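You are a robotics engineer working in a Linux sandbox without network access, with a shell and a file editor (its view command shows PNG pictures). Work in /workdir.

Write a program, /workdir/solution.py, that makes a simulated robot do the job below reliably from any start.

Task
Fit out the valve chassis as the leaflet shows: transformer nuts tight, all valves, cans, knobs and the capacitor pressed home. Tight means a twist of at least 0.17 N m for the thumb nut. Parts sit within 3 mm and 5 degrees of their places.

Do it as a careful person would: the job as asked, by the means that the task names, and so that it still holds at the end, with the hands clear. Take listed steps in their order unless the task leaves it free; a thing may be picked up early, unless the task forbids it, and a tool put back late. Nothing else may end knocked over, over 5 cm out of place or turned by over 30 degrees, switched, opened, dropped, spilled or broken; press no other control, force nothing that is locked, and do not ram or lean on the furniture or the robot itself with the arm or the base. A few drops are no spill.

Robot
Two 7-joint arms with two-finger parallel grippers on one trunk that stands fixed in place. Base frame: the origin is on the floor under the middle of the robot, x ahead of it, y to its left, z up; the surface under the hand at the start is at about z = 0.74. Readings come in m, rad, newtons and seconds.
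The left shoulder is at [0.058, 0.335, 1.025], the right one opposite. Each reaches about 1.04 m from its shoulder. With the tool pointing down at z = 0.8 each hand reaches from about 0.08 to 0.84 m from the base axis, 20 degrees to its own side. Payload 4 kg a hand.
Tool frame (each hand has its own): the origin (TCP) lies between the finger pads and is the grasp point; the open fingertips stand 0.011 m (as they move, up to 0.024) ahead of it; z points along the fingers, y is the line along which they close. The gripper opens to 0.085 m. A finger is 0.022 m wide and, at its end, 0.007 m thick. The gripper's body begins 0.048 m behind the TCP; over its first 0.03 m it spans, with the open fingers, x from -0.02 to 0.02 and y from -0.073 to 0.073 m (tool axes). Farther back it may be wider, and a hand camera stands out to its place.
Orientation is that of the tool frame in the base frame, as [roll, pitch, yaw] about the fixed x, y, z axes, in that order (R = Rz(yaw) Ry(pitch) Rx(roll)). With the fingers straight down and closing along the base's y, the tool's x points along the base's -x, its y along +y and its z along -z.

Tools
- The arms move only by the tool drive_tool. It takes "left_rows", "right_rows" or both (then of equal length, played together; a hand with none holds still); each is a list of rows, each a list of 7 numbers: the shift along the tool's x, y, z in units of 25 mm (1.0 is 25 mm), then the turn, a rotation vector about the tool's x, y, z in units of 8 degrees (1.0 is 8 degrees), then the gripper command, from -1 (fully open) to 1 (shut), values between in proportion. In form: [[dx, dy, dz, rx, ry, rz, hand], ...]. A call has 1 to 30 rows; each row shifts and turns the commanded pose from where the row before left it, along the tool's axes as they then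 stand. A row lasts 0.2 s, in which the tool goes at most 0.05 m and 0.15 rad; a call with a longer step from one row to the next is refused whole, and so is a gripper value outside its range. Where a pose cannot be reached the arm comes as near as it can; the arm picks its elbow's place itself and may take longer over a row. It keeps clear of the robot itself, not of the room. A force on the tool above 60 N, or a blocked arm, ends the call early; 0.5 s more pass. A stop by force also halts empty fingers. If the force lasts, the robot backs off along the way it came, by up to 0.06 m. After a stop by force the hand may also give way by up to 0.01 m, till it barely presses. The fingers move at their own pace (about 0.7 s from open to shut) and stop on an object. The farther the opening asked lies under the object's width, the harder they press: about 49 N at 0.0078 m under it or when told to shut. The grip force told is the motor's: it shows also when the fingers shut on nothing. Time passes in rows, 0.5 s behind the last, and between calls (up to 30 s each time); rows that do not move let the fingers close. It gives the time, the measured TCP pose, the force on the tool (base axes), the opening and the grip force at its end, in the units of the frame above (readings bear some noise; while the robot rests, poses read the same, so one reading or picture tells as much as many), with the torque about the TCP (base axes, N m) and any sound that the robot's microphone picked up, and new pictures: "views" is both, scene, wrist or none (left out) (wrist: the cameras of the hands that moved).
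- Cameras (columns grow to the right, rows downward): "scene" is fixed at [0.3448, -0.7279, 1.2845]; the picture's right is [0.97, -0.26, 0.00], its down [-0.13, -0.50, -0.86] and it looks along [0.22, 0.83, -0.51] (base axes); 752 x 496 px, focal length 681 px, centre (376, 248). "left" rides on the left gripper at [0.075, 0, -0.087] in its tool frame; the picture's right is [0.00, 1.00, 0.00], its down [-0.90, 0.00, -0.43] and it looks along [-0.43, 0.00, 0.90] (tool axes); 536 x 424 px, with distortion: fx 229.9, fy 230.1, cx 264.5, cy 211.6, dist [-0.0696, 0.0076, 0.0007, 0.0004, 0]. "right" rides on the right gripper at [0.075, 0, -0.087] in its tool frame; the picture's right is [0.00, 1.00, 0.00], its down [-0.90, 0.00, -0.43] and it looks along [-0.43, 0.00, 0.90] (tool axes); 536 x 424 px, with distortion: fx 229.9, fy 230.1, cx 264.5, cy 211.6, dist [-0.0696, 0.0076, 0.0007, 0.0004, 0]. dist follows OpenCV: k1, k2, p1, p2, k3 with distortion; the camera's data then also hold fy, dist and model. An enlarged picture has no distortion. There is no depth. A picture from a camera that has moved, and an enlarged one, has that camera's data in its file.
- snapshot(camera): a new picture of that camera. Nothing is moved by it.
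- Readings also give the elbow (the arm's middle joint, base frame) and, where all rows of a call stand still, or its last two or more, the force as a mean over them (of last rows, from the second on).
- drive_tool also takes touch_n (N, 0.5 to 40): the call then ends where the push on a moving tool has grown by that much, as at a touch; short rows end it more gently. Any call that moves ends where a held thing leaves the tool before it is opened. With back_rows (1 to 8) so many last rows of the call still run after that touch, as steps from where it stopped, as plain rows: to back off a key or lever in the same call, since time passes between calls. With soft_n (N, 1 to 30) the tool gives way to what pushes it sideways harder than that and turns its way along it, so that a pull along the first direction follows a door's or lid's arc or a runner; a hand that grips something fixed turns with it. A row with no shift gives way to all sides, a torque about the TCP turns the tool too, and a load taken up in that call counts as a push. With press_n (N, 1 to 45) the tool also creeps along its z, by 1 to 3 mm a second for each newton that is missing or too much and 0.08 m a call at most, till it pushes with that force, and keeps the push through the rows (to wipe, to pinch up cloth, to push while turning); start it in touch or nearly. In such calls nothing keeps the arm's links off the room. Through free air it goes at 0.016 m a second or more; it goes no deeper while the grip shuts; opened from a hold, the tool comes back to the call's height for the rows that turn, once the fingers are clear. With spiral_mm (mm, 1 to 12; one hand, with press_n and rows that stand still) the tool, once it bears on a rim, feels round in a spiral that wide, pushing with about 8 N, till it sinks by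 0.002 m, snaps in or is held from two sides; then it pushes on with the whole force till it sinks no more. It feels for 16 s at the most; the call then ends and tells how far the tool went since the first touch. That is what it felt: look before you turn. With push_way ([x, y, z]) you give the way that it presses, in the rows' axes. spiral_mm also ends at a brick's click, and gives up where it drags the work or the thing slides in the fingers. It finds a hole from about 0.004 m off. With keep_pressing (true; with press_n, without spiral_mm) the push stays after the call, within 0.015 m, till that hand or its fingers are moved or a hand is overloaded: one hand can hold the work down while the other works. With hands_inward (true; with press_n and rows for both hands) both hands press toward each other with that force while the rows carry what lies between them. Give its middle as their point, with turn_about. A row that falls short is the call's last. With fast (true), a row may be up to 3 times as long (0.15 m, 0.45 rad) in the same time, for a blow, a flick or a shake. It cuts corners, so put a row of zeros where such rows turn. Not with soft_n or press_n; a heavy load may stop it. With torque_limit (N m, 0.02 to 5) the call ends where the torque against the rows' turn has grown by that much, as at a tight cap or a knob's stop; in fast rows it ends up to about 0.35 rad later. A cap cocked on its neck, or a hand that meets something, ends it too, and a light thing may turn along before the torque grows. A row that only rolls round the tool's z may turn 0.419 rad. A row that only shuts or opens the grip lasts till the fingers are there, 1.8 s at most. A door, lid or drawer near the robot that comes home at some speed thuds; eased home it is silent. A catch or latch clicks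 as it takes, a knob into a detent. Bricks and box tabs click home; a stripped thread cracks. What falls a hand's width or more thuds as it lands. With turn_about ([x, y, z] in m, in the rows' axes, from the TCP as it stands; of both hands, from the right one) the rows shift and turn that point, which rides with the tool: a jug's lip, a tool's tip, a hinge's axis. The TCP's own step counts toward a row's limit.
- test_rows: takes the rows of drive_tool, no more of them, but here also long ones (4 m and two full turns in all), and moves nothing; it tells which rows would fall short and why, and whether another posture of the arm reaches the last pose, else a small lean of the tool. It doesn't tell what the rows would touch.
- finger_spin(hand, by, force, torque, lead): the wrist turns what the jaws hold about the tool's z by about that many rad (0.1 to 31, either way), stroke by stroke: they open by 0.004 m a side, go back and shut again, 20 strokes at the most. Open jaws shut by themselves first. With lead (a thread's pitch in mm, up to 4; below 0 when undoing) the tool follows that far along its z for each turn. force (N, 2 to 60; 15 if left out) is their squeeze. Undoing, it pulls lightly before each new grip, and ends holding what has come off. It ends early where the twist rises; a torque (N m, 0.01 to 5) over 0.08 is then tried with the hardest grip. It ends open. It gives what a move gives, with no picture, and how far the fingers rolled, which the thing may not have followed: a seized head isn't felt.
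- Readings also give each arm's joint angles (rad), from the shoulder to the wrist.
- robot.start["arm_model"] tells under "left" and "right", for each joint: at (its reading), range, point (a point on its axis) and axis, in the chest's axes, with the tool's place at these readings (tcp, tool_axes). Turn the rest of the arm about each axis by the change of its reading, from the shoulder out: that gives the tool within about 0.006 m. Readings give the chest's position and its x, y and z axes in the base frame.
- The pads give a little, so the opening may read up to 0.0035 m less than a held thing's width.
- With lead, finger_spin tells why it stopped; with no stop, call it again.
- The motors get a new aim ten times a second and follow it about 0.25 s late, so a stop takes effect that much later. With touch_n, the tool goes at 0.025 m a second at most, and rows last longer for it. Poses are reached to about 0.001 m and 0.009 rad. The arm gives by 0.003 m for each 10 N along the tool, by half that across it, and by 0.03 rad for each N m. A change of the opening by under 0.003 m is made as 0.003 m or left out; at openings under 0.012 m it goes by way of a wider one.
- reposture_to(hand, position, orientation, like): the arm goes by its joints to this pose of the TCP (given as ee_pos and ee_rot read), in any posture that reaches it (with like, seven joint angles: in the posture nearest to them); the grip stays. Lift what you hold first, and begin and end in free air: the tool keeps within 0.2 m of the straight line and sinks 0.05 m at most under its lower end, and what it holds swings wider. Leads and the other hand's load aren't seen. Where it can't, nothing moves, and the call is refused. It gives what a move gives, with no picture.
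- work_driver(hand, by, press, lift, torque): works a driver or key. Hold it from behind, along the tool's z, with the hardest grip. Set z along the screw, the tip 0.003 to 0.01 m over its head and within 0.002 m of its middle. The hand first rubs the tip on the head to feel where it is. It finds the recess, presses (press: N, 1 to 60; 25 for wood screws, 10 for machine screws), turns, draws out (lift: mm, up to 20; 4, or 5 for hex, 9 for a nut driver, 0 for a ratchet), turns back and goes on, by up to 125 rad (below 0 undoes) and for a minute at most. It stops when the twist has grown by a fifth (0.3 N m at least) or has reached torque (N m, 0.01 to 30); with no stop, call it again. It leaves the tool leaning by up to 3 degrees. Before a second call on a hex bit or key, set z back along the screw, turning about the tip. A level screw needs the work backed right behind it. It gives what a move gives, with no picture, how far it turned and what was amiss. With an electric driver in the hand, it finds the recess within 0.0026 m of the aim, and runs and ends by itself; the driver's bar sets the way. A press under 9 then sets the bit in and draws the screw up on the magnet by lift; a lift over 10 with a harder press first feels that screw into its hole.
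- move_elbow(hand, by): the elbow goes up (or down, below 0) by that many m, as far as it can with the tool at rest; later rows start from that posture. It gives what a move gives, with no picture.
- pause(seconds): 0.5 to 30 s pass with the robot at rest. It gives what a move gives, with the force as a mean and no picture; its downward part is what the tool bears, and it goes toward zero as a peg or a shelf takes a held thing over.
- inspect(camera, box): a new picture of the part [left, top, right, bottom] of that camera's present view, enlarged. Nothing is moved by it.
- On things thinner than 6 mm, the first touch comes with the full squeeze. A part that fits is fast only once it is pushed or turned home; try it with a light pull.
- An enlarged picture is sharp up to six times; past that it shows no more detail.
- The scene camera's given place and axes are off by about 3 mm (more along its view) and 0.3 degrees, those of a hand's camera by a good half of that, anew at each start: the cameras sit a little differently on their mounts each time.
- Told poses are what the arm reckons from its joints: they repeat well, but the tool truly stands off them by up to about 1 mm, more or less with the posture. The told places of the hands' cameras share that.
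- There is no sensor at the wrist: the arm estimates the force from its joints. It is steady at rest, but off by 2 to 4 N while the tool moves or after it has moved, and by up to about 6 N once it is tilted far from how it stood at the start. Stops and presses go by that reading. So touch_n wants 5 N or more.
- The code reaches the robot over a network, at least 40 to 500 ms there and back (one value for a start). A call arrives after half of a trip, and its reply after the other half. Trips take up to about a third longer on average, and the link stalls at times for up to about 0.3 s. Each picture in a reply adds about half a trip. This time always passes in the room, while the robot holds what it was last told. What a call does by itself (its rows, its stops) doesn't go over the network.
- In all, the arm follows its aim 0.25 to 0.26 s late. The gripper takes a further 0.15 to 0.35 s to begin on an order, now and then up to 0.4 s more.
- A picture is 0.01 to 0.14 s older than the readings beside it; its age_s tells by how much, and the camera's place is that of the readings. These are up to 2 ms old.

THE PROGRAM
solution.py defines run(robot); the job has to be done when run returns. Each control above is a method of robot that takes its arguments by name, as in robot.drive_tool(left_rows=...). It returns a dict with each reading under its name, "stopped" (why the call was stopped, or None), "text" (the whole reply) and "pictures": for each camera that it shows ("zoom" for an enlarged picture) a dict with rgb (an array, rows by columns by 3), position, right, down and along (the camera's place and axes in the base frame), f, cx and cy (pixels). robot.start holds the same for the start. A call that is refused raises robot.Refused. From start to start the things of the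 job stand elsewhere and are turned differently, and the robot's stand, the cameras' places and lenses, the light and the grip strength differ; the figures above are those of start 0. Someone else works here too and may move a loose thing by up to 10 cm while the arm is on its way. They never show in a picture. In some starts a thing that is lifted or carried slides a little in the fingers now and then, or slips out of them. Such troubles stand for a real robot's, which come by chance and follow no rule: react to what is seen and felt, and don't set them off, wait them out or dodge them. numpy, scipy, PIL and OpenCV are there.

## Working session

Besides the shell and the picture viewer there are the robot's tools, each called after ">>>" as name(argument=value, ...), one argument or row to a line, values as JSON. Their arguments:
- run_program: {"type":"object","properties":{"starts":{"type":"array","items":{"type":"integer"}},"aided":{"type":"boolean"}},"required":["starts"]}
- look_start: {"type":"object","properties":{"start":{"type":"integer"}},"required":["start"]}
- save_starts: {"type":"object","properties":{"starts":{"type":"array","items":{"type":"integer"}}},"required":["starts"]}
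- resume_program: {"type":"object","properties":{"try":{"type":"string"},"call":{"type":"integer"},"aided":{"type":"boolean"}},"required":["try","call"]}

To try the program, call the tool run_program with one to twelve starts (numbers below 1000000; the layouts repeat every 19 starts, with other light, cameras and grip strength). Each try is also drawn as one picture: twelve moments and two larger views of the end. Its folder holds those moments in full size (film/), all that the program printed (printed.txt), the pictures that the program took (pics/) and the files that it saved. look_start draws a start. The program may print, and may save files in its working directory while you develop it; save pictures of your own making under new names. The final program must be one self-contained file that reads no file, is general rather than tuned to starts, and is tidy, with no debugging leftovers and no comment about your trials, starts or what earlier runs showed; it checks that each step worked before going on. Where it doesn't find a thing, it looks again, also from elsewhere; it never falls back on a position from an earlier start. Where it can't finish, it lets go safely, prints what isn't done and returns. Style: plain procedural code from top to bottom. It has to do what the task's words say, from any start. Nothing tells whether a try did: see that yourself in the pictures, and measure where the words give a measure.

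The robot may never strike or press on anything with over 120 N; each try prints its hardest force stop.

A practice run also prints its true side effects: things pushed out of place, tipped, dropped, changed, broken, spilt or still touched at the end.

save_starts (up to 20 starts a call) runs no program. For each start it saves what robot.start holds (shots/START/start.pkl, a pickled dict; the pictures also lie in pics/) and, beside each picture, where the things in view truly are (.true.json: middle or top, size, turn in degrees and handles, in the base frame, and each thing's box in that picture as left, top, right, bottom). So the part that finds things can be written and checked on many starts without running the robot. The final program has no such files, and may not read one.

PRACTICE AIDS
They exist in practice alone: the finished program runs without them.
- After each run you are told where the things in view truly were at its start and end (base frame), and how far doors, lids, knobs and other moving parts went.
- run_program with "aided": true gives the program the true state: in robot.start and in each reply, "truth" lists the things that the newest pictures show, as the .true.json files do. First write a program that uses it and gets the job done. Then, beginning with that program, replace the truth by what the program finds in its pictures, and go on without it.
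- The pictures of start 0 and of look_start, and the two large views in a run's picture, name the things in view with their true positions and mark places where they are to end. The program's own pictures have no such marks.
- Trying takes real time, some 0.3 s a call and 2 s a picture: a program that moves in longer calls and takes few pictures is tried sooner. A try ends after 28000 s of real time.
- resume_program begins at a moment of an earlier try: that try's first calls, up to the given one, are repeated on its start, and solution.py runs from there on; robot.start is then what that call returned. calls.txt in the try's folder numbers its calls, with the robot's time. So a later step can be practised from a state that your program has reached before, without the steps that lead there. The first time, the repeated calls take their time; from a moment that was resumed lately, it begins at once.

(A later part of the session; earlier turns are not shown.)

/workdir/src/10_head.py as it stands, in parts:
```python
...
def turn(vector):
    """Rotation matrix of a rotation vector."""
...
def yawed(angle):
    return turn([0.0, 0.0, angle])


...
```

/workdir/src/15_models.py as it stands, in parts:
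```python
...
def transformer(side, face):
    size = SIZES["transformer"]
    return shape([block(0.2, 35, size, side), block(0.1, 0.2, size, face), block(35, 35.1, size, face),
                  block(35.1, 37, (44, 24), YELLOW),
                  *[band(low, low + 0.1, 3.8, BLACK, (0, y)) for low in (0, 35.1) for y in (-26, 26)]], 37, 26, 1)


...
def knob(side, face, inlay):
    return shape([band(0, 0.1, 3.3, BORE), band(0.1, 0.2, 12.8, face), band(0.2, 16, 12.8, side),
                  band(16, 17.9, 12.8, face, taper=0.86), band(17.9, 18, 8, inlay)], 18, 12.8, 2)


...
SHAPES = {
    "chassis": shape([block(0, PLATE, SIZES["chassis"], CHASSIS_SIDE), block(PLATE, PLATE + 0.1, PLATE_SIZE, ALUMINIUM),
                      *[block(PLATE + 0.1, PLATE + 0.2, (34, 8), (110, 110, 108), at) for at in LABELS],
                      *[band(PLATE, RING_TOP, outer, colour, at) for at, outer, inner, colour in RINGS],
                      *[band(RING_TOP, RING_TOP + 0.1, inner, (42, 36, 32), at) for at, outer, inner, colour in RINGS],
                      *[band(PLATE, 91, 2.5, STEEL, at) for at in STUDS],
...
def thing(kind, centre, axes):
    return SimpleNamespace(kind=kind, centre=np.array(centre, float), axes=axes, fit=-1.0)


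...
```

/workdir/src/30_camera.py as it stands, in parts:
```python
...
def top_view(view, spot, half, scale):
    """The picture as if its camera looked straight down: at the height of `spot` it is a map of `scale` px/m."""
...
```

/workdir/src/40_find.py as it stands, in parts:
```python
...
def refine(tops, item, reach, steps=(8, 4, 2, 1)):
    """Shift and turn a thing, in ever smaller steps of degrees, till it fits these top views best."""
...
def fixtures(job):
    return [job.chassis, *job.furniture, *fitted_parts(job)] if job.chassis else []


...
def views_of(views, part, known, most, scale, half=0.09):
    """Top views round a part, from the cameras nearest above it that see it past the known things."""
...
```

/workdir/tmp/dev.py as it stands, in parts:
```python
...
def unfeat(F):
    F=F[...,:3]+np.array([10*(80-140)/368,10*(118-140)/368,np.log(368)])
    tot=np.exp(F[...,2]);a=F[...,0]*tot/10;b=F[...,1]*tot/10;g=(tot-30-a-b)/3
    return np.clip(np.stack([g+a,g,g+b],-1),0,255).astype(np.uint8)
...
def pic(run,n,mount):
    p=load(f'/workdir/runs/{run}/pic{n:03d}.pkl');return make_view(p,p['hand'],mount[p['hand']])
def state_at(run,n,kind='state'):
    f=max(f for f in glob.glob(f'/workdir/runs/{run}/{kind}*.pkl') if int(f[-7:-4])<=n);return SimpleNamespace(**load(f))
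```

View /workdir/tmp/m.png

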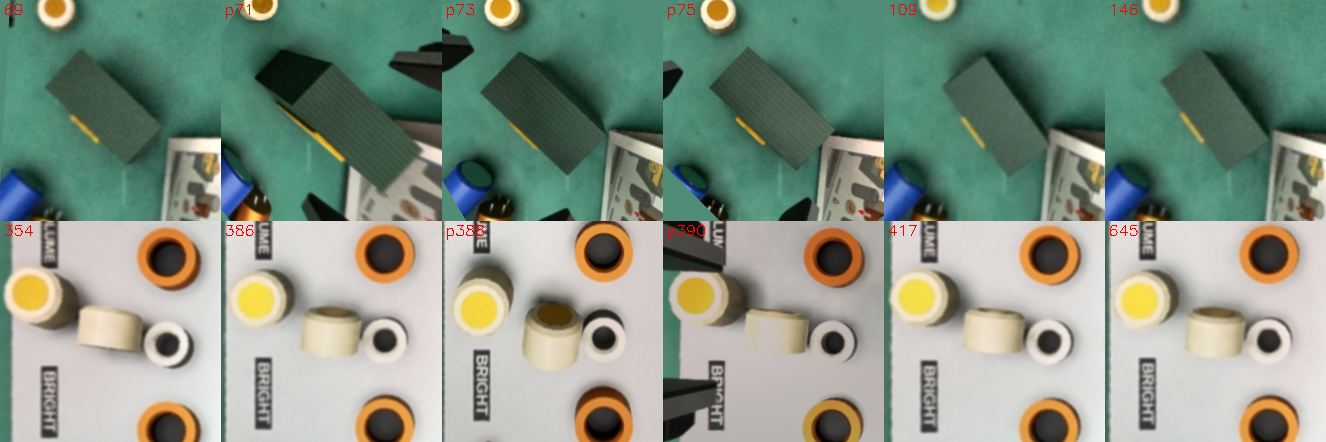

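```bash
cd /workdir && cat > tmp/tunelie.py <<'EOF'
exec(open('/workdir/tmp/dev.py').read())
def ly(kind,c,a): return thing(kind,c,yawed(np.radians(a))@turn([0,np.pi/2,0]))
K=[('021_start57','449',(.537,.29,.753),80),('021_start62','445',(.621,.222,.753),140),('024_start117','171',(.7005,.479,.753),-90),('024_start117','p173',(.7005,.479,.753),-90),('024_start117','p175',(.7005,.479,.753),-90),
('024_start117','285',(.605,-.018,.798),155),('024_start117','336',(.621,-.014,.798),168),('025_start120','333',(.577,-.047,.798),-50),('025_start120','p337',(.577,-.047,.798),-50),('025_start120','369',(.5766,-.053,.798),-48),('025_start120','412',(.5766,-.053,.798),-48),
('025_start122','354',(.564,-.034,.798),85),('025_start122','386',(.564,-.034,.798),85),('025_start122','p388',(.564,-.034,.798),85),('025_start122','p390',(.564,-.034,.798),85)]
T=[('025_start123',s,(.78,.327,.766),a) for s,a in (('69',-137),('p71',-137),('p73',-137),('p75',-137),('109',-143),('146',-143))]
def prep(kind,cases):
    out=[]
    for r,s,c,a in cases:
        part=ly(kind,c,a)
        if s[0]=='p': job=state_at(r,int(s[1:]));views=[pic(r,int(s[1:]),job.mount)]
        else: job=state_at(r,int(s),'survey');views=job.views
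        known=fixtures(job)+[p for p in job.loose if p.kind!=kind]
        out.append((part,views_of(views,part,known,2,1000)))
    return out
def test(kind,data,name):
    f=[refine(t,p,.008,(12,6,3)) for p,t in data];w=[refine(t,thing(kind,p.centre,yawed(.7)@p.axes),.008,()).fit for p,t in data]
    print(name,' '.join(f'{x.fit:.2f}'[1:] for x in f),'| mean',round(np.mean([x.fit for x in f]),2),'margin',' '.join(f'{100*(x.fit-y):.0f}' for x,y in zip(f,w)))
if __name__=='__main__':
    D=prep('knob',K)
    for side,face in [((195,200,160),(190,185,145)),((205,203,172),(190,185,145)),((190,188,158),(170,165,130)),((180,180,150),(170,165,130)),((190,186,150),(160,155,120)),((200,196,160),(150,148,115)),((175,172,138),(150,148,115))]:
        SHAPES['knob']=knob(side,face,(45,58,18));test('knob',D,(side,face))
    D=prep('transformer',T)
    print([unfeat(top_view(v,np.array([.78,.327,.792]),.008,1000).image).reshape(-1,3).mean(0).round() for v in [pic('025_start123',n,state_at('025_start123',n).mount) for n in (71,73,75)]])
    for side,face in [((35,52,40),(12,27,18)),((52,72,55),(12,27,18)),((62,85,66),(12,27,18)),((68,92,72),(25,45,32))]:
        SHAPES['transformer']=transformer(side,face);test('transformer',D,(side,face))
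EOF
python3 tmp/tunelie.py
```

```text
((195, 200, 160), (190, 185, 145)) .85 .61 .82 .83 .87 .74 .56 .82 .73 .64 .68 .33 .51 .39 .22 | mean 0.64 margin 20 20 29 49 28 23 11 36 34 16 22 19 39 22 9
((205, 203, 172), (190, 185, 145)) .87 .66 .84 .87 .90 .77 .55 .80 .72 .61 .64 .27 .51 .38 .13 | mean 0.63 margin 19 20 27 46 27 30 11 37 33 13 20 20 61 22 13
((190, 188, 158), (170, 165, 130)) .87 .65 .84 .86 .89 .79 .57 .80 .72 .62 .65 .34 .52 .40 .23 | mean 0.65 margin 19 20 27 46 27 29 11 37 34 14 20 20 51 23 14
((180, 180, 150), (170, 165, 130)) .86 .64 .84 .85 .89 .77 .57 .81 .73 .64 .67 .34 .52 .40 .23 | mean 0.65 margin 19 20 28 47 27 26 11 37 35 15 21 19 46 22 10
((190, 186, 150), (160, 155, 120)) .86 .66 .84 .86 .89 .78 .61 .80 .74 .64 .66 .44 .56 .44 .28 | mean 0.67 margin 18 19 26 44 26 24 11 35 34 15 20 21 31 23 5
((200, 196, 160), (150, 148, 115)) .87 .67 .85 .86 .90 .79 .61 .81 .74 .63 .66 .40 .56 .44 .26 | mean 0.67 margin 18 19 27 45 26 26 11 35 33 13 19 21 38 23 9
((175, 172, 138), (150, 148, 115)) .85 .65 .84 .85 .89 .76 .60 .81 .75 .64 .67 .44 .56 .43 .29 | mean 0.67 margin 18 19 27 45 26 22 11 35 33 14 20 19 27 21 4
[array([59., 81., 63.]), array([47., 67., 51.]), array([73., 93., 77.])]
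((35, 52, 40), (12, 27, 18)) .61 .65 .77 .56 .62 .65 | mean 0.64 margin 21 26 22 18 22 21
((52, 72, 55), (12, 27, 18)) .70 .58 .78 .69 .71 .72 | mean 0.69 margin 29 21 30 23 29 28
((62, 85, 66), (12, 27, 18)) .71 .49 .69 .69 .71 .71 | mean 0.67 margin 34 18 34 26 32 30
((68, 92, 72), (25, 45, 32)) .58 .44 .62 .70 .71 .70 | mean 0.63 margin 32 22 33 27 29 28
```

```bash
cd /workdir && cat build.sh && wc -l src/*.py && cat exp/cfg.json && ls runs | tail -12
```

```text
#!/bin/bash
cd /workdir
if [ -n "$1" ]; then cat $(ls src/*.py | grep -v 90_run) "$@" > solution.py; else cat src/*.py > solution.py; fi
python3 -m py_compile solution.py
   85 src/10_head.py
  197 src/15_models.py
  262 src/20_arm.py
  151 src/30_camera.py
  354 src/40_find.py
  114 src/50_look.py
  242 src/60_plan.py
  285 src/70_act.py
   72 src/90_run.py
 1762 total
{"all": {}, "122": {"steps": [0, 1, 2, 16, 17], "drops": 1}, "123": {"steps": [0, 1, 2, 16, 17], "drops": 1}, "120": {"steps": [0, 1, 2, 16, 17], "drops": 1}, "121": {"steps": [0, 1, 2, 16, 17], "drops": 1}}
024_start120
024_start121
025_start120
025_start121
025_start122
025_start123
025_start2
025_start21
025_start22
025_start55
026_start55
027_start55
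```

```bash
cd /workdir && cat src/10_head.py src/15_models.py src/20_arm.py
```

```text
"""Fit out the valve chassis in the leaflet's order."""
from contextlib import suppress
from functools import cache
from itertools import combinations, groupby, islice, product
from types import SimpleNamespace

import cv2
import numpy as np
from scipy.optimize import least_squares, milp
from scipy.spatial.transform import Rotation

HANDS = ("left", "right")
OTHER = {"left": "right", "right": "left"}
SIDE = {"left": 1.0, "right": -1.0}
UP = np.array([0.0, 0.0, 1.0])
TABLE, FAR_EDGE = 0.74, 0.97
FULL_OPEN = 0.085
MAT = np.array([80.0, 140.0, 118.0])
CAMERA_AT = np.array([0.075, 0.0, -0.087])
CAMERA_AXES = np.array([[0.0, -0.903, -0.43], [1.0, 0.0, 0.0], [0.0, -0.43, 0.903]])
PICTURE_SIZE, FOCAL = np.array([536, 424]), 230
SHOULDER = {hand: np.array([0.058, 0.335 * SIDE[hand], 1.025]) for hand in HANDS}
UPPER_ARM, FOREARM, WRIST_BACK = 0.4208, 0.3143, 0.3095
MAX_STRETCH, LOADED_STRETCH = 0.732, 0.705
USUAL_JOINTS = [0.0, 0.45, 0.0, 1.35, 0.0, 1.35, 0.0]
LEAST_JOINTS, MOST_JOINTS = [-1.7, 0.0, -1.7, 0.0, -2.3, -0.5, -3.0], [1.7, 1.5, 1.7, 2.6, 2.3, 2.02, 3.0]
ARM_STIFFNESS, PRESS_SLANT, GRIP_SHARE = 1500, 0.33, 0.66
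DETOUR = 12.0


class Trouble(Exception):
    """A step did not work out as it should."""


# ---------------------------------------------------------------- geometry

def unit(v):
    v = np.asarray(v, float)
    return v / np.linalg.norm(v)


def turn(vector):
    """Rotation matrix of a rotation vector."""
    x, y, z = vector
    angle = np.sqrt(x * x + y * y + z * z)
    if angle < 1e-12:
        return np.eye(3)
    k = np.array([[0, -z, y], [z, 0, -x], [-y, x, 0]]) / angle
    return np.eye(3) + np.sin(angle) * k + (1 - np.cos(angle)) * k @ k


def turn_vector(matrix):
    return Rotation.from_matrix(matrix).as_rotvec()


def yawed(angle):
    return turn([0.0, 0.0, angle])


def heading(angle):
    return np.array([np.cos(angle), np.sin(angle), 0.0])


def swing(a, b):
    """Rotation vector of the shortest turn from direction a to direction b."""
    axis = np.cross(a, b)
    size = np.linalg.norm(axis)
    return axis * (np.arctan2(size, a @ b) / size) if size > 1e-9 else np.zeros(3)


def tool_axes(camera_side, pointing):
    """Tool orientation with the fingers along `pointing` and the camera toward `camera_side`."""
    z = unit(pointing)
    x = unit(camera_side - z * (camera_side @ z))
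    return np.column_stack([x, np.cross(z, x), z])


def tip_ahead(opening):
    """How far the fingertips stand ahead of the TCP at this opening."""
    return np.sqrt(0.0575 ** 2 - (opening / 2 - 0.0057) ** 2) - 0.033


def lowest_tip(axes):
    """The point, in the tool frame, with which the shut fingers first touch a level surface."""
    return np.array([-0.011 * np.clip(axes[2, 0] / 0.1, -1, 1), 0, tip_ahead(0.0)])


# ---------------------------------------------------------------- what the things look like (mm, RGB)

def features(rgb):
    """Colours as two hue values and a brightness, all zero on the bench mat."""
    def raw(colour):
        red, green, blue = np.moveaxis(np.asarray(colour, np.float32), -1, 0)
        total = red + green + blue + 30
        return np.stack([10 * (red - green) / total, 10 * (blue - green) / total, np.log(total)], -1)
    return raw(rgb) - raw(MAT)


def band(low, high, radius, colour, at=(0, 0), taper=1.0, glass=0.0):
    """A round piece of a shape, from `low` to `high` along the shape's axis.

    With `glass` it takes on the hue of what lies under it, and that share of its brightness."""
    angles = np.arange(12) * np.pi / 6
    return prism(low, high, 1.02 * radius * np.column_stack([np.cos(angles), np.sin(angles)]), colour, at, taper, glass)


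def block(low, high, size, colour, at=(0, 0)):
    corners = np.tile([[1, 1], [-1, 1], [-1, -1], [1, -1]], (3, 1))
    return prism(low, high, corners * size / 2, colour, at, 1.0, 0.0)


def prism(low, high, outline, colour, at, taper, glass):
    points = np.column_stack([np.vstack([outline, outline * taper]) + at, np.repeat([low, high], 12)])
    return points, [*features(colour).tolist(), 1.0], glass


def shape(pieces, length, radius=0.0, count=0, pins=0.0, dome=0.0):
    """A kind of thing. Its frame lies at the middle of its length, with z from its base to its top."""
    points = (np.array([piece[0] for piece in pieces]) - [0, 0, length / 2]) / 1000
    return SimpleNamespace(points=points, colours=np.array([piece[1] for piece in pieces]),
                           glass=np.array([piece[2] for piece in pieces]),
                           length=length / 1000, radius=radius / 1000, count=count, pins=pins / 1000, dome=dome / 1000)


def valve(length, radius, count, pins, base, base_colour):
    tint, dome = (31, 59, 47), length - 0.6 * radius
    return shape([band(base, dome, radius, tint, glass=1.8),
                  band(dome, length, 0.9 * radius, tint, taper=0.5, glass=1.0),
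                  band(0, 6.5, pins, (95, 115, 105)),
                  band(6.5, base, radius, base_colour),
                  band(base, dome, 0.7 * radius, (62, 68, 62)),
                  band(dome, length - 1.5, 0.75 * radius, (62, 73, 66), taper=0.5)],
                 length, radius, count, pins, dome=radius)


def standing_valve(length, radius, base):
    equator = length - radius
    return shape([band(6.5, base, radius, (12, 26, 20), glass=0.5),
                  band(base, equator, radius, (52, 96, 79), glass=0.5),
                  band(base, equator, 0.62 * radius, (24, 48, 39), glass=0.5),
                  band(equator - 0.25 * radius, equator + 0.25 * radius, 0.97 * radius, (42, 62, 57)),
                  band(equator + 0.25 * radius, equator + 0.35 * radius, 0.75 * radius, (100, 100, 103)),
                  band(equator + 0.4 * radius, equator + 0.5 * radius, 0.27 * radius, (195, 195, 200))], length)


def transformer(side, face):
    size = SIZES["transformer"]
    return shape([block(0.2, 35, size, side), block(0.1, 0.2, size, face), block(35, 35.1, size, face),
                  block(35.1, 37, (44, 24), YELLOW),
                  *[band(low, low + 0.1, 3.8, BLACK, (0, y)) for low in (0, 35.1) for y in (-26, 26)]], 37, 26, 1)


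def nut(collar, side, face):
    return shape([band(0, 0.1, 4, BORE), band(0.1, 0.2, 7, face), band(0.2, 5, 7, collar), band(5, 5.1, 12.4, face),
                  band(5.1, 15.8, 12.4, side), band(15.8, 15.9, 12.4, face), band(15.9, 16, 3, BORE)], 16, 12.6, 2)


def knob(side, face, inlay):
    return shape([band(0, 0.1, 3.3, BORE), band(0.1, 0.2, 12.8, face), band(0.2, 16, 12.8, side),
                  band(16, 17.9, 12.8, face, taper=0.86), band(17.9, 18, 8, inlay)], 18, 12.8, 2)


def rack(size, holes):
    return shape([block(0, 15, size, RACK_SIDE), block(15, 15.1, size, WOOD),
                  *[band(15.1, 15.2, radius, (85, 65, 45), (x, y)) for x, y, radius in holes]], 15)


BLACK, YELLOW, CREAM, STEEL = (12, 15, 12), (210, 175, 50), (225, 220, 187), (115, 119, 115)
BRASS, WOOD, ALUMINIUM, BLUE = (180, 148, 36), (225, 190, 120), (196, 198, 194), (29, 63, 130)
RACK_SIDE, CHASSIS_SIDE, BORE = (66, 57, 26), (43, 68, 56), (40, 35, 15)
BACKDROPS = np.column_stack([features([MAT, WOOD, ALUMINIUM]), np.zeros(3)])
PLATE, RING_TOP, PLATE_SIZE = 45, 54, (298, 158)
STUDS, SHAFTS, LABELS = ((-108, 0), (-108, 52)), ((20, -57), (100, -57)), ((-14, -60), (66.5, -60))
SOCKETS = {"capacitor": (16.4, 10.6, (58, 85, 165), [(-108, -54)]),
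           "large valve": (16.9, 11.2, (55, 55, 53), [(-38, 52)]),
           "tall valve": (11.9, 7.8, (95, 67, 55), [(20, 52), (70, 52), (120, 52)]),
           "small valve": (10.2, 5.3, (200, 198, 186), [(-40, -2), (40, -2), (120, -2)]),
           "coil can": (13.4, 9.2, (195, 115, 50), [(0, -2), (80, -2)])}
RINGS = [(at, outer, inner, colour) for outer, inner, colour, places in SOCKETS.values() for at in places]
RACK_HOLES = {"small rack": [(-65, 0, 8), (-5, 0, 8), (60, 0, 9.5)],
              "large rack": [(-55, 30, 5.5), (0, 30, 5.5), (55, 30, 5.5),
                             (-85, -30, 10), (-25, -30, 6.8), (30, -30, 6.8), (85, -30, 6.8)]}
LANDMARKS = ([(*at, RING_TOP) for at, *_ in RINGS] + [(*at, PLATE) for at in SHAFTS + LABELS]
             + [(x * PLATE_SIZE[0] / 2, y * PLATE_SIZE[1] / 2, PLATE) for x in (-1, 1) for y in (-1, 1)])
LEAFLET_WIDTH, LEAFLET_SLANT, LEAFLET_LEAN = 0.411, 0.3, np.radians(30)
FLAT_PARTS = ("transformer", "nut", "knob")
USUAL_FIT = {"small valve": 0.72, "tall valve": 0.74, "large valve": 0.73, "screening can": 0.76}
SIZES = {"chassis": (300, 160), "small rack": (190, 60), "large rack": (230, 120), "transformer": (52, 72)}
EASEL = np.array([[x, y, z] for x, z in [(0, 0), (150, 260), (200, 0)] * 4 for y in (-205, 205)])
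SHAPES = {
    "chassis": shape([block(0, PLATE, SIZES["chassis"], CHASSIS_SIDE), block(PLATE, PLATE + 0.1, PLATE_SIZE, ALUMINIUM),
                      *[block(PLATE + 0.1, PLATE + 0.2, (34, 8), (110, 110, 108), at) for at in LABELS],
                      *[band(PLATE, RING_TOP, outer, colour, at) for at, outer, inner, colour in RINGS],
                      *[band(RING_TOP, RING_TOP + 0.1, inner, (42, 36, 32), at) for at, outer, inner, colour in RINGS],
                      *[band(PLATE, 91, 2.5, STEEL, at) for at in STUDS],
                      *[band(PLATE, 48, 6.5, YELLOW, at) for at in SHAFTS],
                      *[band(48, 60.5, 3, STEEL, at) for at in SHAFTS]], 0),
    "leaflet": shape([(EASEL, [*features((175, 172, 165)).tolist(), 1.0], 0.0)], 0),
    "small rack": rack(SIZES["small rack"], RACK_HOLES["small rack"]),
    "large rack": rack(SIZES["large rack"], RACK_HOLES["large rack"]),
    "transformer": transformer((35, 52, 40), (12, 27, 18)),
    "nut": nut((150, 120, 30), (150, 128, 35), (60, 75, 20)),
    "capacitor": shape([band(0, 6.5, 7, (65, 105, 90)), band(6.5, 64.5, 15.5, BLUE), band(64.5, 65, 13, (35, 65, 56))],
                       65, 15.5, 1, 8),
    "large valve": valve(89, 15.5, 1, 9, 26, (60, 44, 37)),
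    "tall valve": valve(73, 11, 3, 6, 10, (130, 152, 140)),
    "small valve": valve(51, 9.5, 3, 5, 10, (130, 152, 140)),
    "screening can": shape([band(0, 0.1, 11, BLACK), band(0.1, 58, 13, (31, 37, 35)),
                            band(58, 58.9, 7, (130, 140, 132)), band(58.9, 59, 4, BLACK)], 59, 13, 3),
    "coil can": shape([band(0, 6.5, 6, (65, 105, 85)), band(6.5, 54.5, 13, (105, 66, 23)), band(54.5, 56, 3, BLACK)],
                      56, 13, 2, 7),
    "knob": knob((195, 200, 160), (190, 185, 145), (45, 58, 18)),
}
# Seen from above, a standing part's side is dim or mirrors what it stands on, and its top mirrors the lamps.
STANDING = {
    "transformer": transformer((12, 27, 18), (52, 72, 55)),
    "nut": nut((150, 105, 20), (50, 62, 22), BRASS),
    "capacitor": shape([band(6.4, 6.5, 13, BLACK), band(6.5, 64.5, 16, BLUE), band(64.5, 65, 13, (175, 175, 180))], 65),
    "large valve": standing_valve(89, 15.5, 26),
    "tall valve": standing_valve(73, 11, 10),
    "small valve": standing_valve(51, 9.5, 10),
    "screening can": shape([band(0, 58, 13, (16, 38, 30), glass=1.0), band(-0.1, 0, 11, BLACK),
                            band(58, 58.1, 13, (50, 52, 50)), band(58.1, 58.9, 6.7, (215, 215, 215)),
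                            band(58.9, 59, 4.2, (55, 55, 55))], 59),
    "knob": knob((107, 115, 86), CREAM, YELLOW),
}
PARTS = [kind for kind, model in SHAPES.items() if model.count]

# The leaflet's steps: each kind with its places on the chassis and the height of its base there.
LEAFLET = [("transformer", [(-108, 26)], PLATE),
           ("nut", STUDS, 80),
           *[(kind, SOCKETS[kind][3], 47.5) for kind in ("capacitor", "large valve", "tall valve", "small valve")],
           ("screening can", SOCKETS["small valve"][3], 46.5),
           ("coil can", SOCKETS["coil can"][3], 47.5),
           ("knob", SHAFTS, 50)]
STEPS = [(kind, (*at, base + 500 * SHAPES[kind].length)) for kind, places, base in LEAFLET for at in places]


def thing(kind, centre, axes):
    return SimpleNamespace(kind=kind, centre=np.array(centre, float), axes=axes, fit=-1.0)


def spot_on(item, x, y, z):
    """A point given in mm in a thing's frame."""
    return item.centre + np.array([x, y, z]).T @ item.axes.T / 1000


def half_height(kind, axes):
    """How far a part that is turned like this reaches up and down from its middle."""
    model = SHAPES[kind]
    if kind in SIZES:
        return np.abs(axes[2]) @ [*SIZES[kind], 1000 * model.length] / 2000
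    return model.radius * np.hypot(*axes[:2, 2]) + model.length / 2 * abs(axes[2, 2])


def solids_of(item):
    """A thing as boxes (three half sizes) and cylinders (radius and half length), each with its centre and axes."""
    model = SHAPES[item.kind]
    if item.kind == "chassis":
        posts = [(at, outer, RING_TOP) for at, outer, *_ in RINGS]
        posts += [(at, 2.5, 91) for at in STUDS] + [(at, 3, 60.5) for at in SHAFTS]
        box = spot_on(item, 0, 0, PLATE / 2), item.axes, np.array([*SIZES["chassis"], PLATE]) / 2000
        return [box] + [(spot_on(item, *at, top / 2), item.axes, np.array([radius, top / 2]) / 1000)
                        for at, radius, top in posts]
    if item.kind == "leaflet":
        axes, half = item.axes @ turn([0, LEAFLET_LEAN, 0]), np.array([0.3, LEAFLET_WIDTH + 0.01, LEAFLET_SLANT]) / 2
        return [(item.centre + axes @ (half * [1, 0, 1]), axes, half)]
    if item.kind in SIZES:
        return [(item.centre, item.axes, np.array([*SIZES[item.kind], 1000 * model.length]) / 2000)]
    return [(item.centre, item.axes, np.array([model.radius, model.length / 2]))]


def clearance(points, solids):
    """The least distance of these points from the solids; below 0 inside one."""
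    least = 1.0
    for centre, axes, half in solids:
        local = np.abs((points - centre) @ axes)
        if len(half) == 2:
            local = np.column_stack([np.hypot(local[:, 0], local[:, 1]), local[:, 2]])
        beyond = local - half
        least = min(least, (np.linalg.norm(np.maximum(beyond, 0), axis=1) + np.minimum(beyond.max(1), 0)).min())
    return least


# ---------------------------------------------------------------- arms

def pose_of(job, hand):
    return np.array(job.now[hand + "_ee_pos"]), Rotation.from_euler("xyz", job.now[hand + "_ee_rot"]).as_matrix()


def apart(a, b):
    """The distance and the angle between two poses."""
    return np.linalg.norm(a[0] - b[0]), np.arccos(np.clip((np.trace(a[1].T @ b[1]) - 1) / 2, -1, 1))


def alike(a, b, distance, angle):
    """Whether two poses lie within this distance and angle of each other."""
    return np.less(apart(a, b), (distance, angle)).all()


def shifted(pose, by):
    return pose[0] + by, pose[1]


def backed_off(pose, distance):
    return shifted(pose, -distance * pose[1][:, 2])


def posture(hand, pose):
    """Stretch, wrist bend, wrist roll and forward tilt of the upper arm at a pose, with the elbow uppermost."""
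    reach = pose[0] - WRIST_BACK * pose[1][:, 2] - SHOULDER[hand]
    stretch = np.linalg.norm(reach)
    line, span = reach / stretch, min(max(stretch, 0.12), UPPER_ARM + FOREARM - 1e-4)
    along = (UPPER_ARM ** 2 - FOREARM ** 2 + span ** 2) / (2 * span)
    elbow = along * line + np.sqrt(UPPER_ARM ** 2 - along ** 2) * unit(UP - line * line[2])
    x, y, z = unit(reach - elbow) @ pose[1]
    return stretch, np.arctan2(np.hypot(x, y), z), np.arctan2(-y, x), np.arccos(line[2]) - np.arccos(along / UPPER_ARM)


def strain(hand, *poses):
    """0 for easy poses, growing toward the arm's limits; above 1 they are not to be used."""
    return max(max(0.0, (stretch - 0.68) / (MAX_STRETCH - 0.68), (0.34 - stretch) / 0.06, (bend - 1.7) / 0.25,
                   (0.7 - bend) / 0.35, (abs(roll) - 2.4) / 0.45, (0.38 - tilt) / 0.2)
               for stretch, bend, roll, tilt in (posture(hand, pose) for pose in poses))


def within_reach(hand, pose, kind=None):
    """The pose, drawn in toward the shoulder if the arm, holding a part of this kind, would be overstretched."""
    reach = pose[0] - WRIST_BACK * pose[1][:, 2] - SHOULDER[hand]
    most = LOADED_STRETCH if kind == "transformer" else MAX_STRETCH
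    share = min(1.0, np.sqrt(most ** 2 - reach[2] ** 2) / np.linalg.norm(reach[:2]))
    return shifted(pose, (share - 1) * reach * [1, 1, 0])


@cache
def gripper_points(opening):
    """Points all over the hand at this opening, in the tool frame: one half as boxes with a spacing, then mirrored."""
    gap, tip = 500 * opening, 1000 * tip_ahead(opening)
    boxes = [(-11, 11, gap, gap + 7, tip - 4, tip, 6),
             *[(-11, 11, gap, gap + 10.4 + 0.4 * back, tip - back, tip - back, 7) for back in (7, 13, 20, 27, 34)],
             (-15, 15, gap + 7, gap + 28, tip - 46, tip - 39, 10), (-18, 18, gap + 10, 0.7 * gap + 40, -37, -37, 12),
             (-20, 20, 0, 0.4 * gap + 53, -52, -52, 14), (-20, 20, 0, 73, -75, -75, 14),
             (-55, 100, 0, 18, -83, -83, 18), (-55, 100, 0, 38, -120, -100, 26),
             (-45, 80, 0, 48, -170, -140, 32), (-45, 45, 0, 45, -330, -220, 55)]
    points = []
    for *bounds, spacing in boxes:
        points += product(*[np.linspace(low, high, int(np.ceil((high - low) / spacing)) + 1)
                            for low, high in np.reshape(bounds, (3, 2))])
    return np.vstack([points, np.multiply(points, [1, -1, 1])]) / 1000


def hand_points(pose, opening, hold=None):
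    """Points all over the hand, and over what it holds, in the base frame."""
    points = gripper_points(round(opening, 3))
    if hold:
        points = np.vstack([points, hold.centre + SHAPES[hold.kind].points.reshape(-1, 3)[::3] @ hold.axes.T])
    return pose[0] + points @ pose[1].T


def hand_solids(job, hand, pose):
    """A hand at a pose, with what it holds, as solids."""
    boxes = [((0, 0, -5), (15, 500 * job.now[hand + "_width"] + 28, 29)), ((0, 0, -55), (20, 73, 25)),
             ((22, 0, -125), (78, 48, 45)), ((0, 0, -250), (45, 80))]
    solids = [(pose[0] + pose[1] @ centre / 1000, pose[1], np.array(half) / 1000) for centre, half in boxes]
    return solids + (solids_of(carried(job.hold[hand], pose)) if job.hold[hand] else [])


def obstacles(job, without=None):
    """The solids of all that is known to stand on or round the bench."""
    wall = np.array([0.6, job.wall + 0.5, 1.0]), np.eye(3), np.array([1.0, 0.5, 1.0])
    clutter = np.array([FAR_EDGE + 0.5, 0.0, TABLE]), np.eye(3), np.array([0.5, 1.0, 0.08])
    items = [item for item in fixtures(job) + job.loose if item is not without]
    return [wall, clutter] + [solid for item in items for solid in solids_of(item)]


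def room_at(solids, poses, opening, hold=None):
    """The least gap between a hand at these poses and the solids or the bench."""
    points = np.vstack([hand_points(pose, opening, hold) for pose in poses])
    return min(clearance(points, solids), points[:, 2].min() - TABLE)


def line_to(start, goal, step=0.045):
    """Poses, a row apart, along a straight line."""
    distance, angle = apart(start, goal)
    spin = turn_vector(goal[1] @ start[1].T)
    count = int(np.ceil(max(distance / step, angle / 0.13, 1)))
    return [(start[0] + (goal[0] - start[0]) * share, turn(spin * share) @ start[1])
            for share in np.arange(1, count + 1) / count]


def arc_to(hand, start, goal, roll):
    """Poses, a row apart, with the wrist going straight and rolling, from `roll` on, the way round that it can."""
    lean = swing(start[1][:, 2], goal[1][:, 2])
    twist = turn_vector((turn(lean) @ start[1]).T @ goal[1])[2]
    wrist, last_wrist = backed_off(start, WRIST_BACK)[0], backed_off(goal, WRIST_BACK)[0]

    def at(share):
        axes = turn(lean * share) @ start[1] @ yawed(twist * share)
        return wrist + (last_wrist - wrist) * share + WRIST_BACK * axes[:, 2], axes

    rolls = np.unwrap([roll] + [posture(hand, at(share))[2] for share in np.linspace(0, 1, 9)])
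    twist -= 2 * np.pi * np.round(rolls[-1] / (2 * np.pi))
    fine = [at(share) for share in np.linspace(0, 1, 21)]
    count = int(np.ceil(max(1, *(20 * max(np.divide(apart(a, b), (0.047, 0.14))) for a, b in zip(fine, fine[1:])))))
    return [at(share) for share in np.arange(1, count + 1) / count]


def route(job, hand, goal, other_pose):
    """The lowest way to a pose that keeps the hand and its load clear of everything, the other hand included."""
    start, hold = job.aim[hand], job.hold[hand]
    solids = obstacles(job) + hand_solids(job, OTHER[hand], other_pose)
    opening = max(job.now[hand + "_width"], job.opening[hand])
    roll = SIDE[hand] * job.now[hand + "_joint angles"][6]
    lowest, highest = sorted((start[0][2], goal[0][2]))
    ways = []
    for back, aside in ((0, 0), (0.08, 0), (0, 0.06), (0.16, 0), (0.08, 0.12)):
        for height in (lowest, *(highest + np.array([0, 0.025, 0.05, 0.08, 0.12]))):
            lifts = [np.array([-back * (pose[0][0] > 0.6), aside * SIDE[hand], max(height - pose[0][2], 0)])
                     for pose in (start, goal)]
            first, last = (within_reach(hand, shifted(pose, lift), hold and hold.kind) if lift.any() else pose
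                           for pose, lift in zip((start, goal), lifts))
            across = arc_to(hand, first, last, roll)
            path = line_to(start, first) * (first is not start) + across + line_to(last, goal) * (last is not goal)
            checked = [pose for a, b in zip([start] + path, path) for pose in line_to(a, b, 0.024)
                       if min(np.linalg.norm((pose[0] - end[0])[:2]) for end in (start, goal)) > 0.003]
            ways.append((room_at(solids, [first, last] + checked, opening, hold), path))
            if ways[-1][0] > 0.013:
                return path
    return max(ways, key=lambda way: way[0])[1]


def rows_along(start, poses, opening):
    """Poses as the rows of drive_tool."""
    grip = float(np.clip(1 - 2 * opening / FULL_OPEN, -1, 1))
    rows = []
    for (position, axes), (next_position, next_axes) in zip([start] + poses, poses):
        shift, spin = (next_position - position) @ axes / 0.025, turn_vector(axes.T @ next_axes) / np.radians(8)
        rows.append([*shift.tolist(), *spin.tolist(), grip])
    return rows


def padded(paths):
    count = max(len(poses) for poses in paths.values())
    return {hand: poses + poses[-1:] * (count - len(poses)) for hand, poses in paths.items()}


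def drive(job, paths, **options):
    """Run one hand, or both together, through lists of poses. Tells why they stopped early, if they did."""
    paths = padded(paths)
    rows = {hand + "_rows": rows_along(job.aim[hand], poses, job.opening[hand]) for hand, poses in paths.items()}
    for first in range(0, max(map(len, rows.values())), 30):
        batch = {name: each[first:first + 30] for name, each in rows.items()}
        job.now = job.robot.drive_tool(**batch, views="none", **options)
        if job.now["stopped"]:
            break
    for hand, poses in paths.items():
        measured = pose_of(job, hand)
        distance, angle = apart(poses[-1], measured)
        trust = 1.0 if job.now["stopped"] or "press_n" in options or distance > 0.0025 or angle > 0.02 else 0.3
        job.aim[hand] = (poses[-1][0] + trust * (measured[0] - poses[-1][0]),
                         turn(trust * turn_vector(measured[1] @ poses[-1][1].T)) @ poses[-1][1])
    for hand, hold in job.hold.items():
        if hold and (job.now[hand + "_width"] < 0.008 or "left the tool" in (job.now["stopped"] or "")):
            job.hold[hand] = None
            raise Trouble(f"the {hold.kind} slipped out of the fingers")
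    return job.now["stopped"]


def glide(job, hand, goal, **options):
    """A short straight move; in small steps where it is to end at a touch."""
    return drive(job, {hand: line_to(job.aim[hand], goal, 0.005 if "touch_n" in options else 0.045)}, **options)


def would_meet(job, paths):
    """Whether the two hands would come close to each other if they went their ways together."""
    left, right = padded(paths).values()
    first, second = paths
    return any(clearance(hand_points(a, FULL_OPEN, job.hold[first]), hand_solids(job, second, b)) < 0.03
               for a, b in zip(left[2:-1], right[2:-1]))


def parked(hand):
    return np.array([0.44, 0.46 * SIDE[hand], 0.98]), tool_axes(heading(0), -UP)


def tangled(job, hand):
    joints = np.array(job.now[hand + "_joint angles"])
    return ((joints < LEAST_JOINTS) | (joints > MOST_JOINTS)).any()


def tool_at(job, hand, joints):
    """The tool's pose at these joint angles."""
    model, chest = job.robot.start["arm_model"][hand], np.transpose(job.robot.start["chest axes"])
    position, axes = np.array(model["tcp"]), np.transpose(model["tool_axes"])
    for point, axis, angle in reversed(list(zip(model["point"], model["axis"], joints - model["at"]))):
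        spin = turn(angle * np.array(axis))
        position, axes = point + spin @ (position - point), spin @ axes
    return job.robot.start["chest position"] + chest @ position, chest @ axes


def untangle(job, hand):
    """Bring an arm whose shoulder or wrist has swung over back to its usual posture, in stages, high over the bench."""
    if tangled(job, hand):
        drive(job, {hand: route(job, hand, shifted(parked(hand), 0.02 * UP), job.aim[OTHER[hand]])})
    if tangled(job, hand):
        for joints in np.linspace(job.now[hand + "_joint angles"], USUAL_JOINTS, 5)[1:]:
            position, axes = tool_at(job, hand, joints)
            with suppress(job.robot.Refused):
                job.now = job.robot.reposture_to(hand=hand, position=position.tolist(), like=joints.tolist(),
                                                 orientation=Rotation.from_matrix(axes).as_euler("xyz").tolist())
        job.aim[hand] = pose_of(job, hand)


def travel(job, goals):
    """Bring hands to their poses through free air: together, or in the order given where they would meet."""
    for _ in range(3):
        due = [hand for hand, goal in goals.items() if not alike(job.aim[hand], goal, 0.004, 0.03)]
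        if not due:
            return
        for hand in due:
            untangle(job, hand)
        others = [job.aim[OTHER[due[0]]], goals[due[0]]]
        paths = {hand: route(job, hand, goals[hand], other) for hand, other in zip(due, others)}
        for group in [{hand: paths[hand]} for hand in due] if len(due) == 2 and would_meet(job, paths) else [paths]:
            if drive(job, group):
                raise Trouble("an arm was stopped on its way")
    if any(apart(job.aim[hand], goal)[0] > 0.01 for hand, goal in goals.items()):
        raise Trouble("an arm did not get where it should")


def send(job, hand, goal):
    """One hand goes to a pose while the other gets out of its way."""
    travel(job, {OTHER[hand]: parked(OTHER[hand]), hand: goal})


def set_grip(job, hand, opening):
    job.opening[hand] = opening
    drive(job, {hand: [job.aim[hand]]})
    return job.now[hand + "_width"]


def let_go(job, hand, slack):
    job.hold[hand] = None
    set_grip(job, hand, min(job.now[hand + "_width"] + slack, FULL_OPEN))
```

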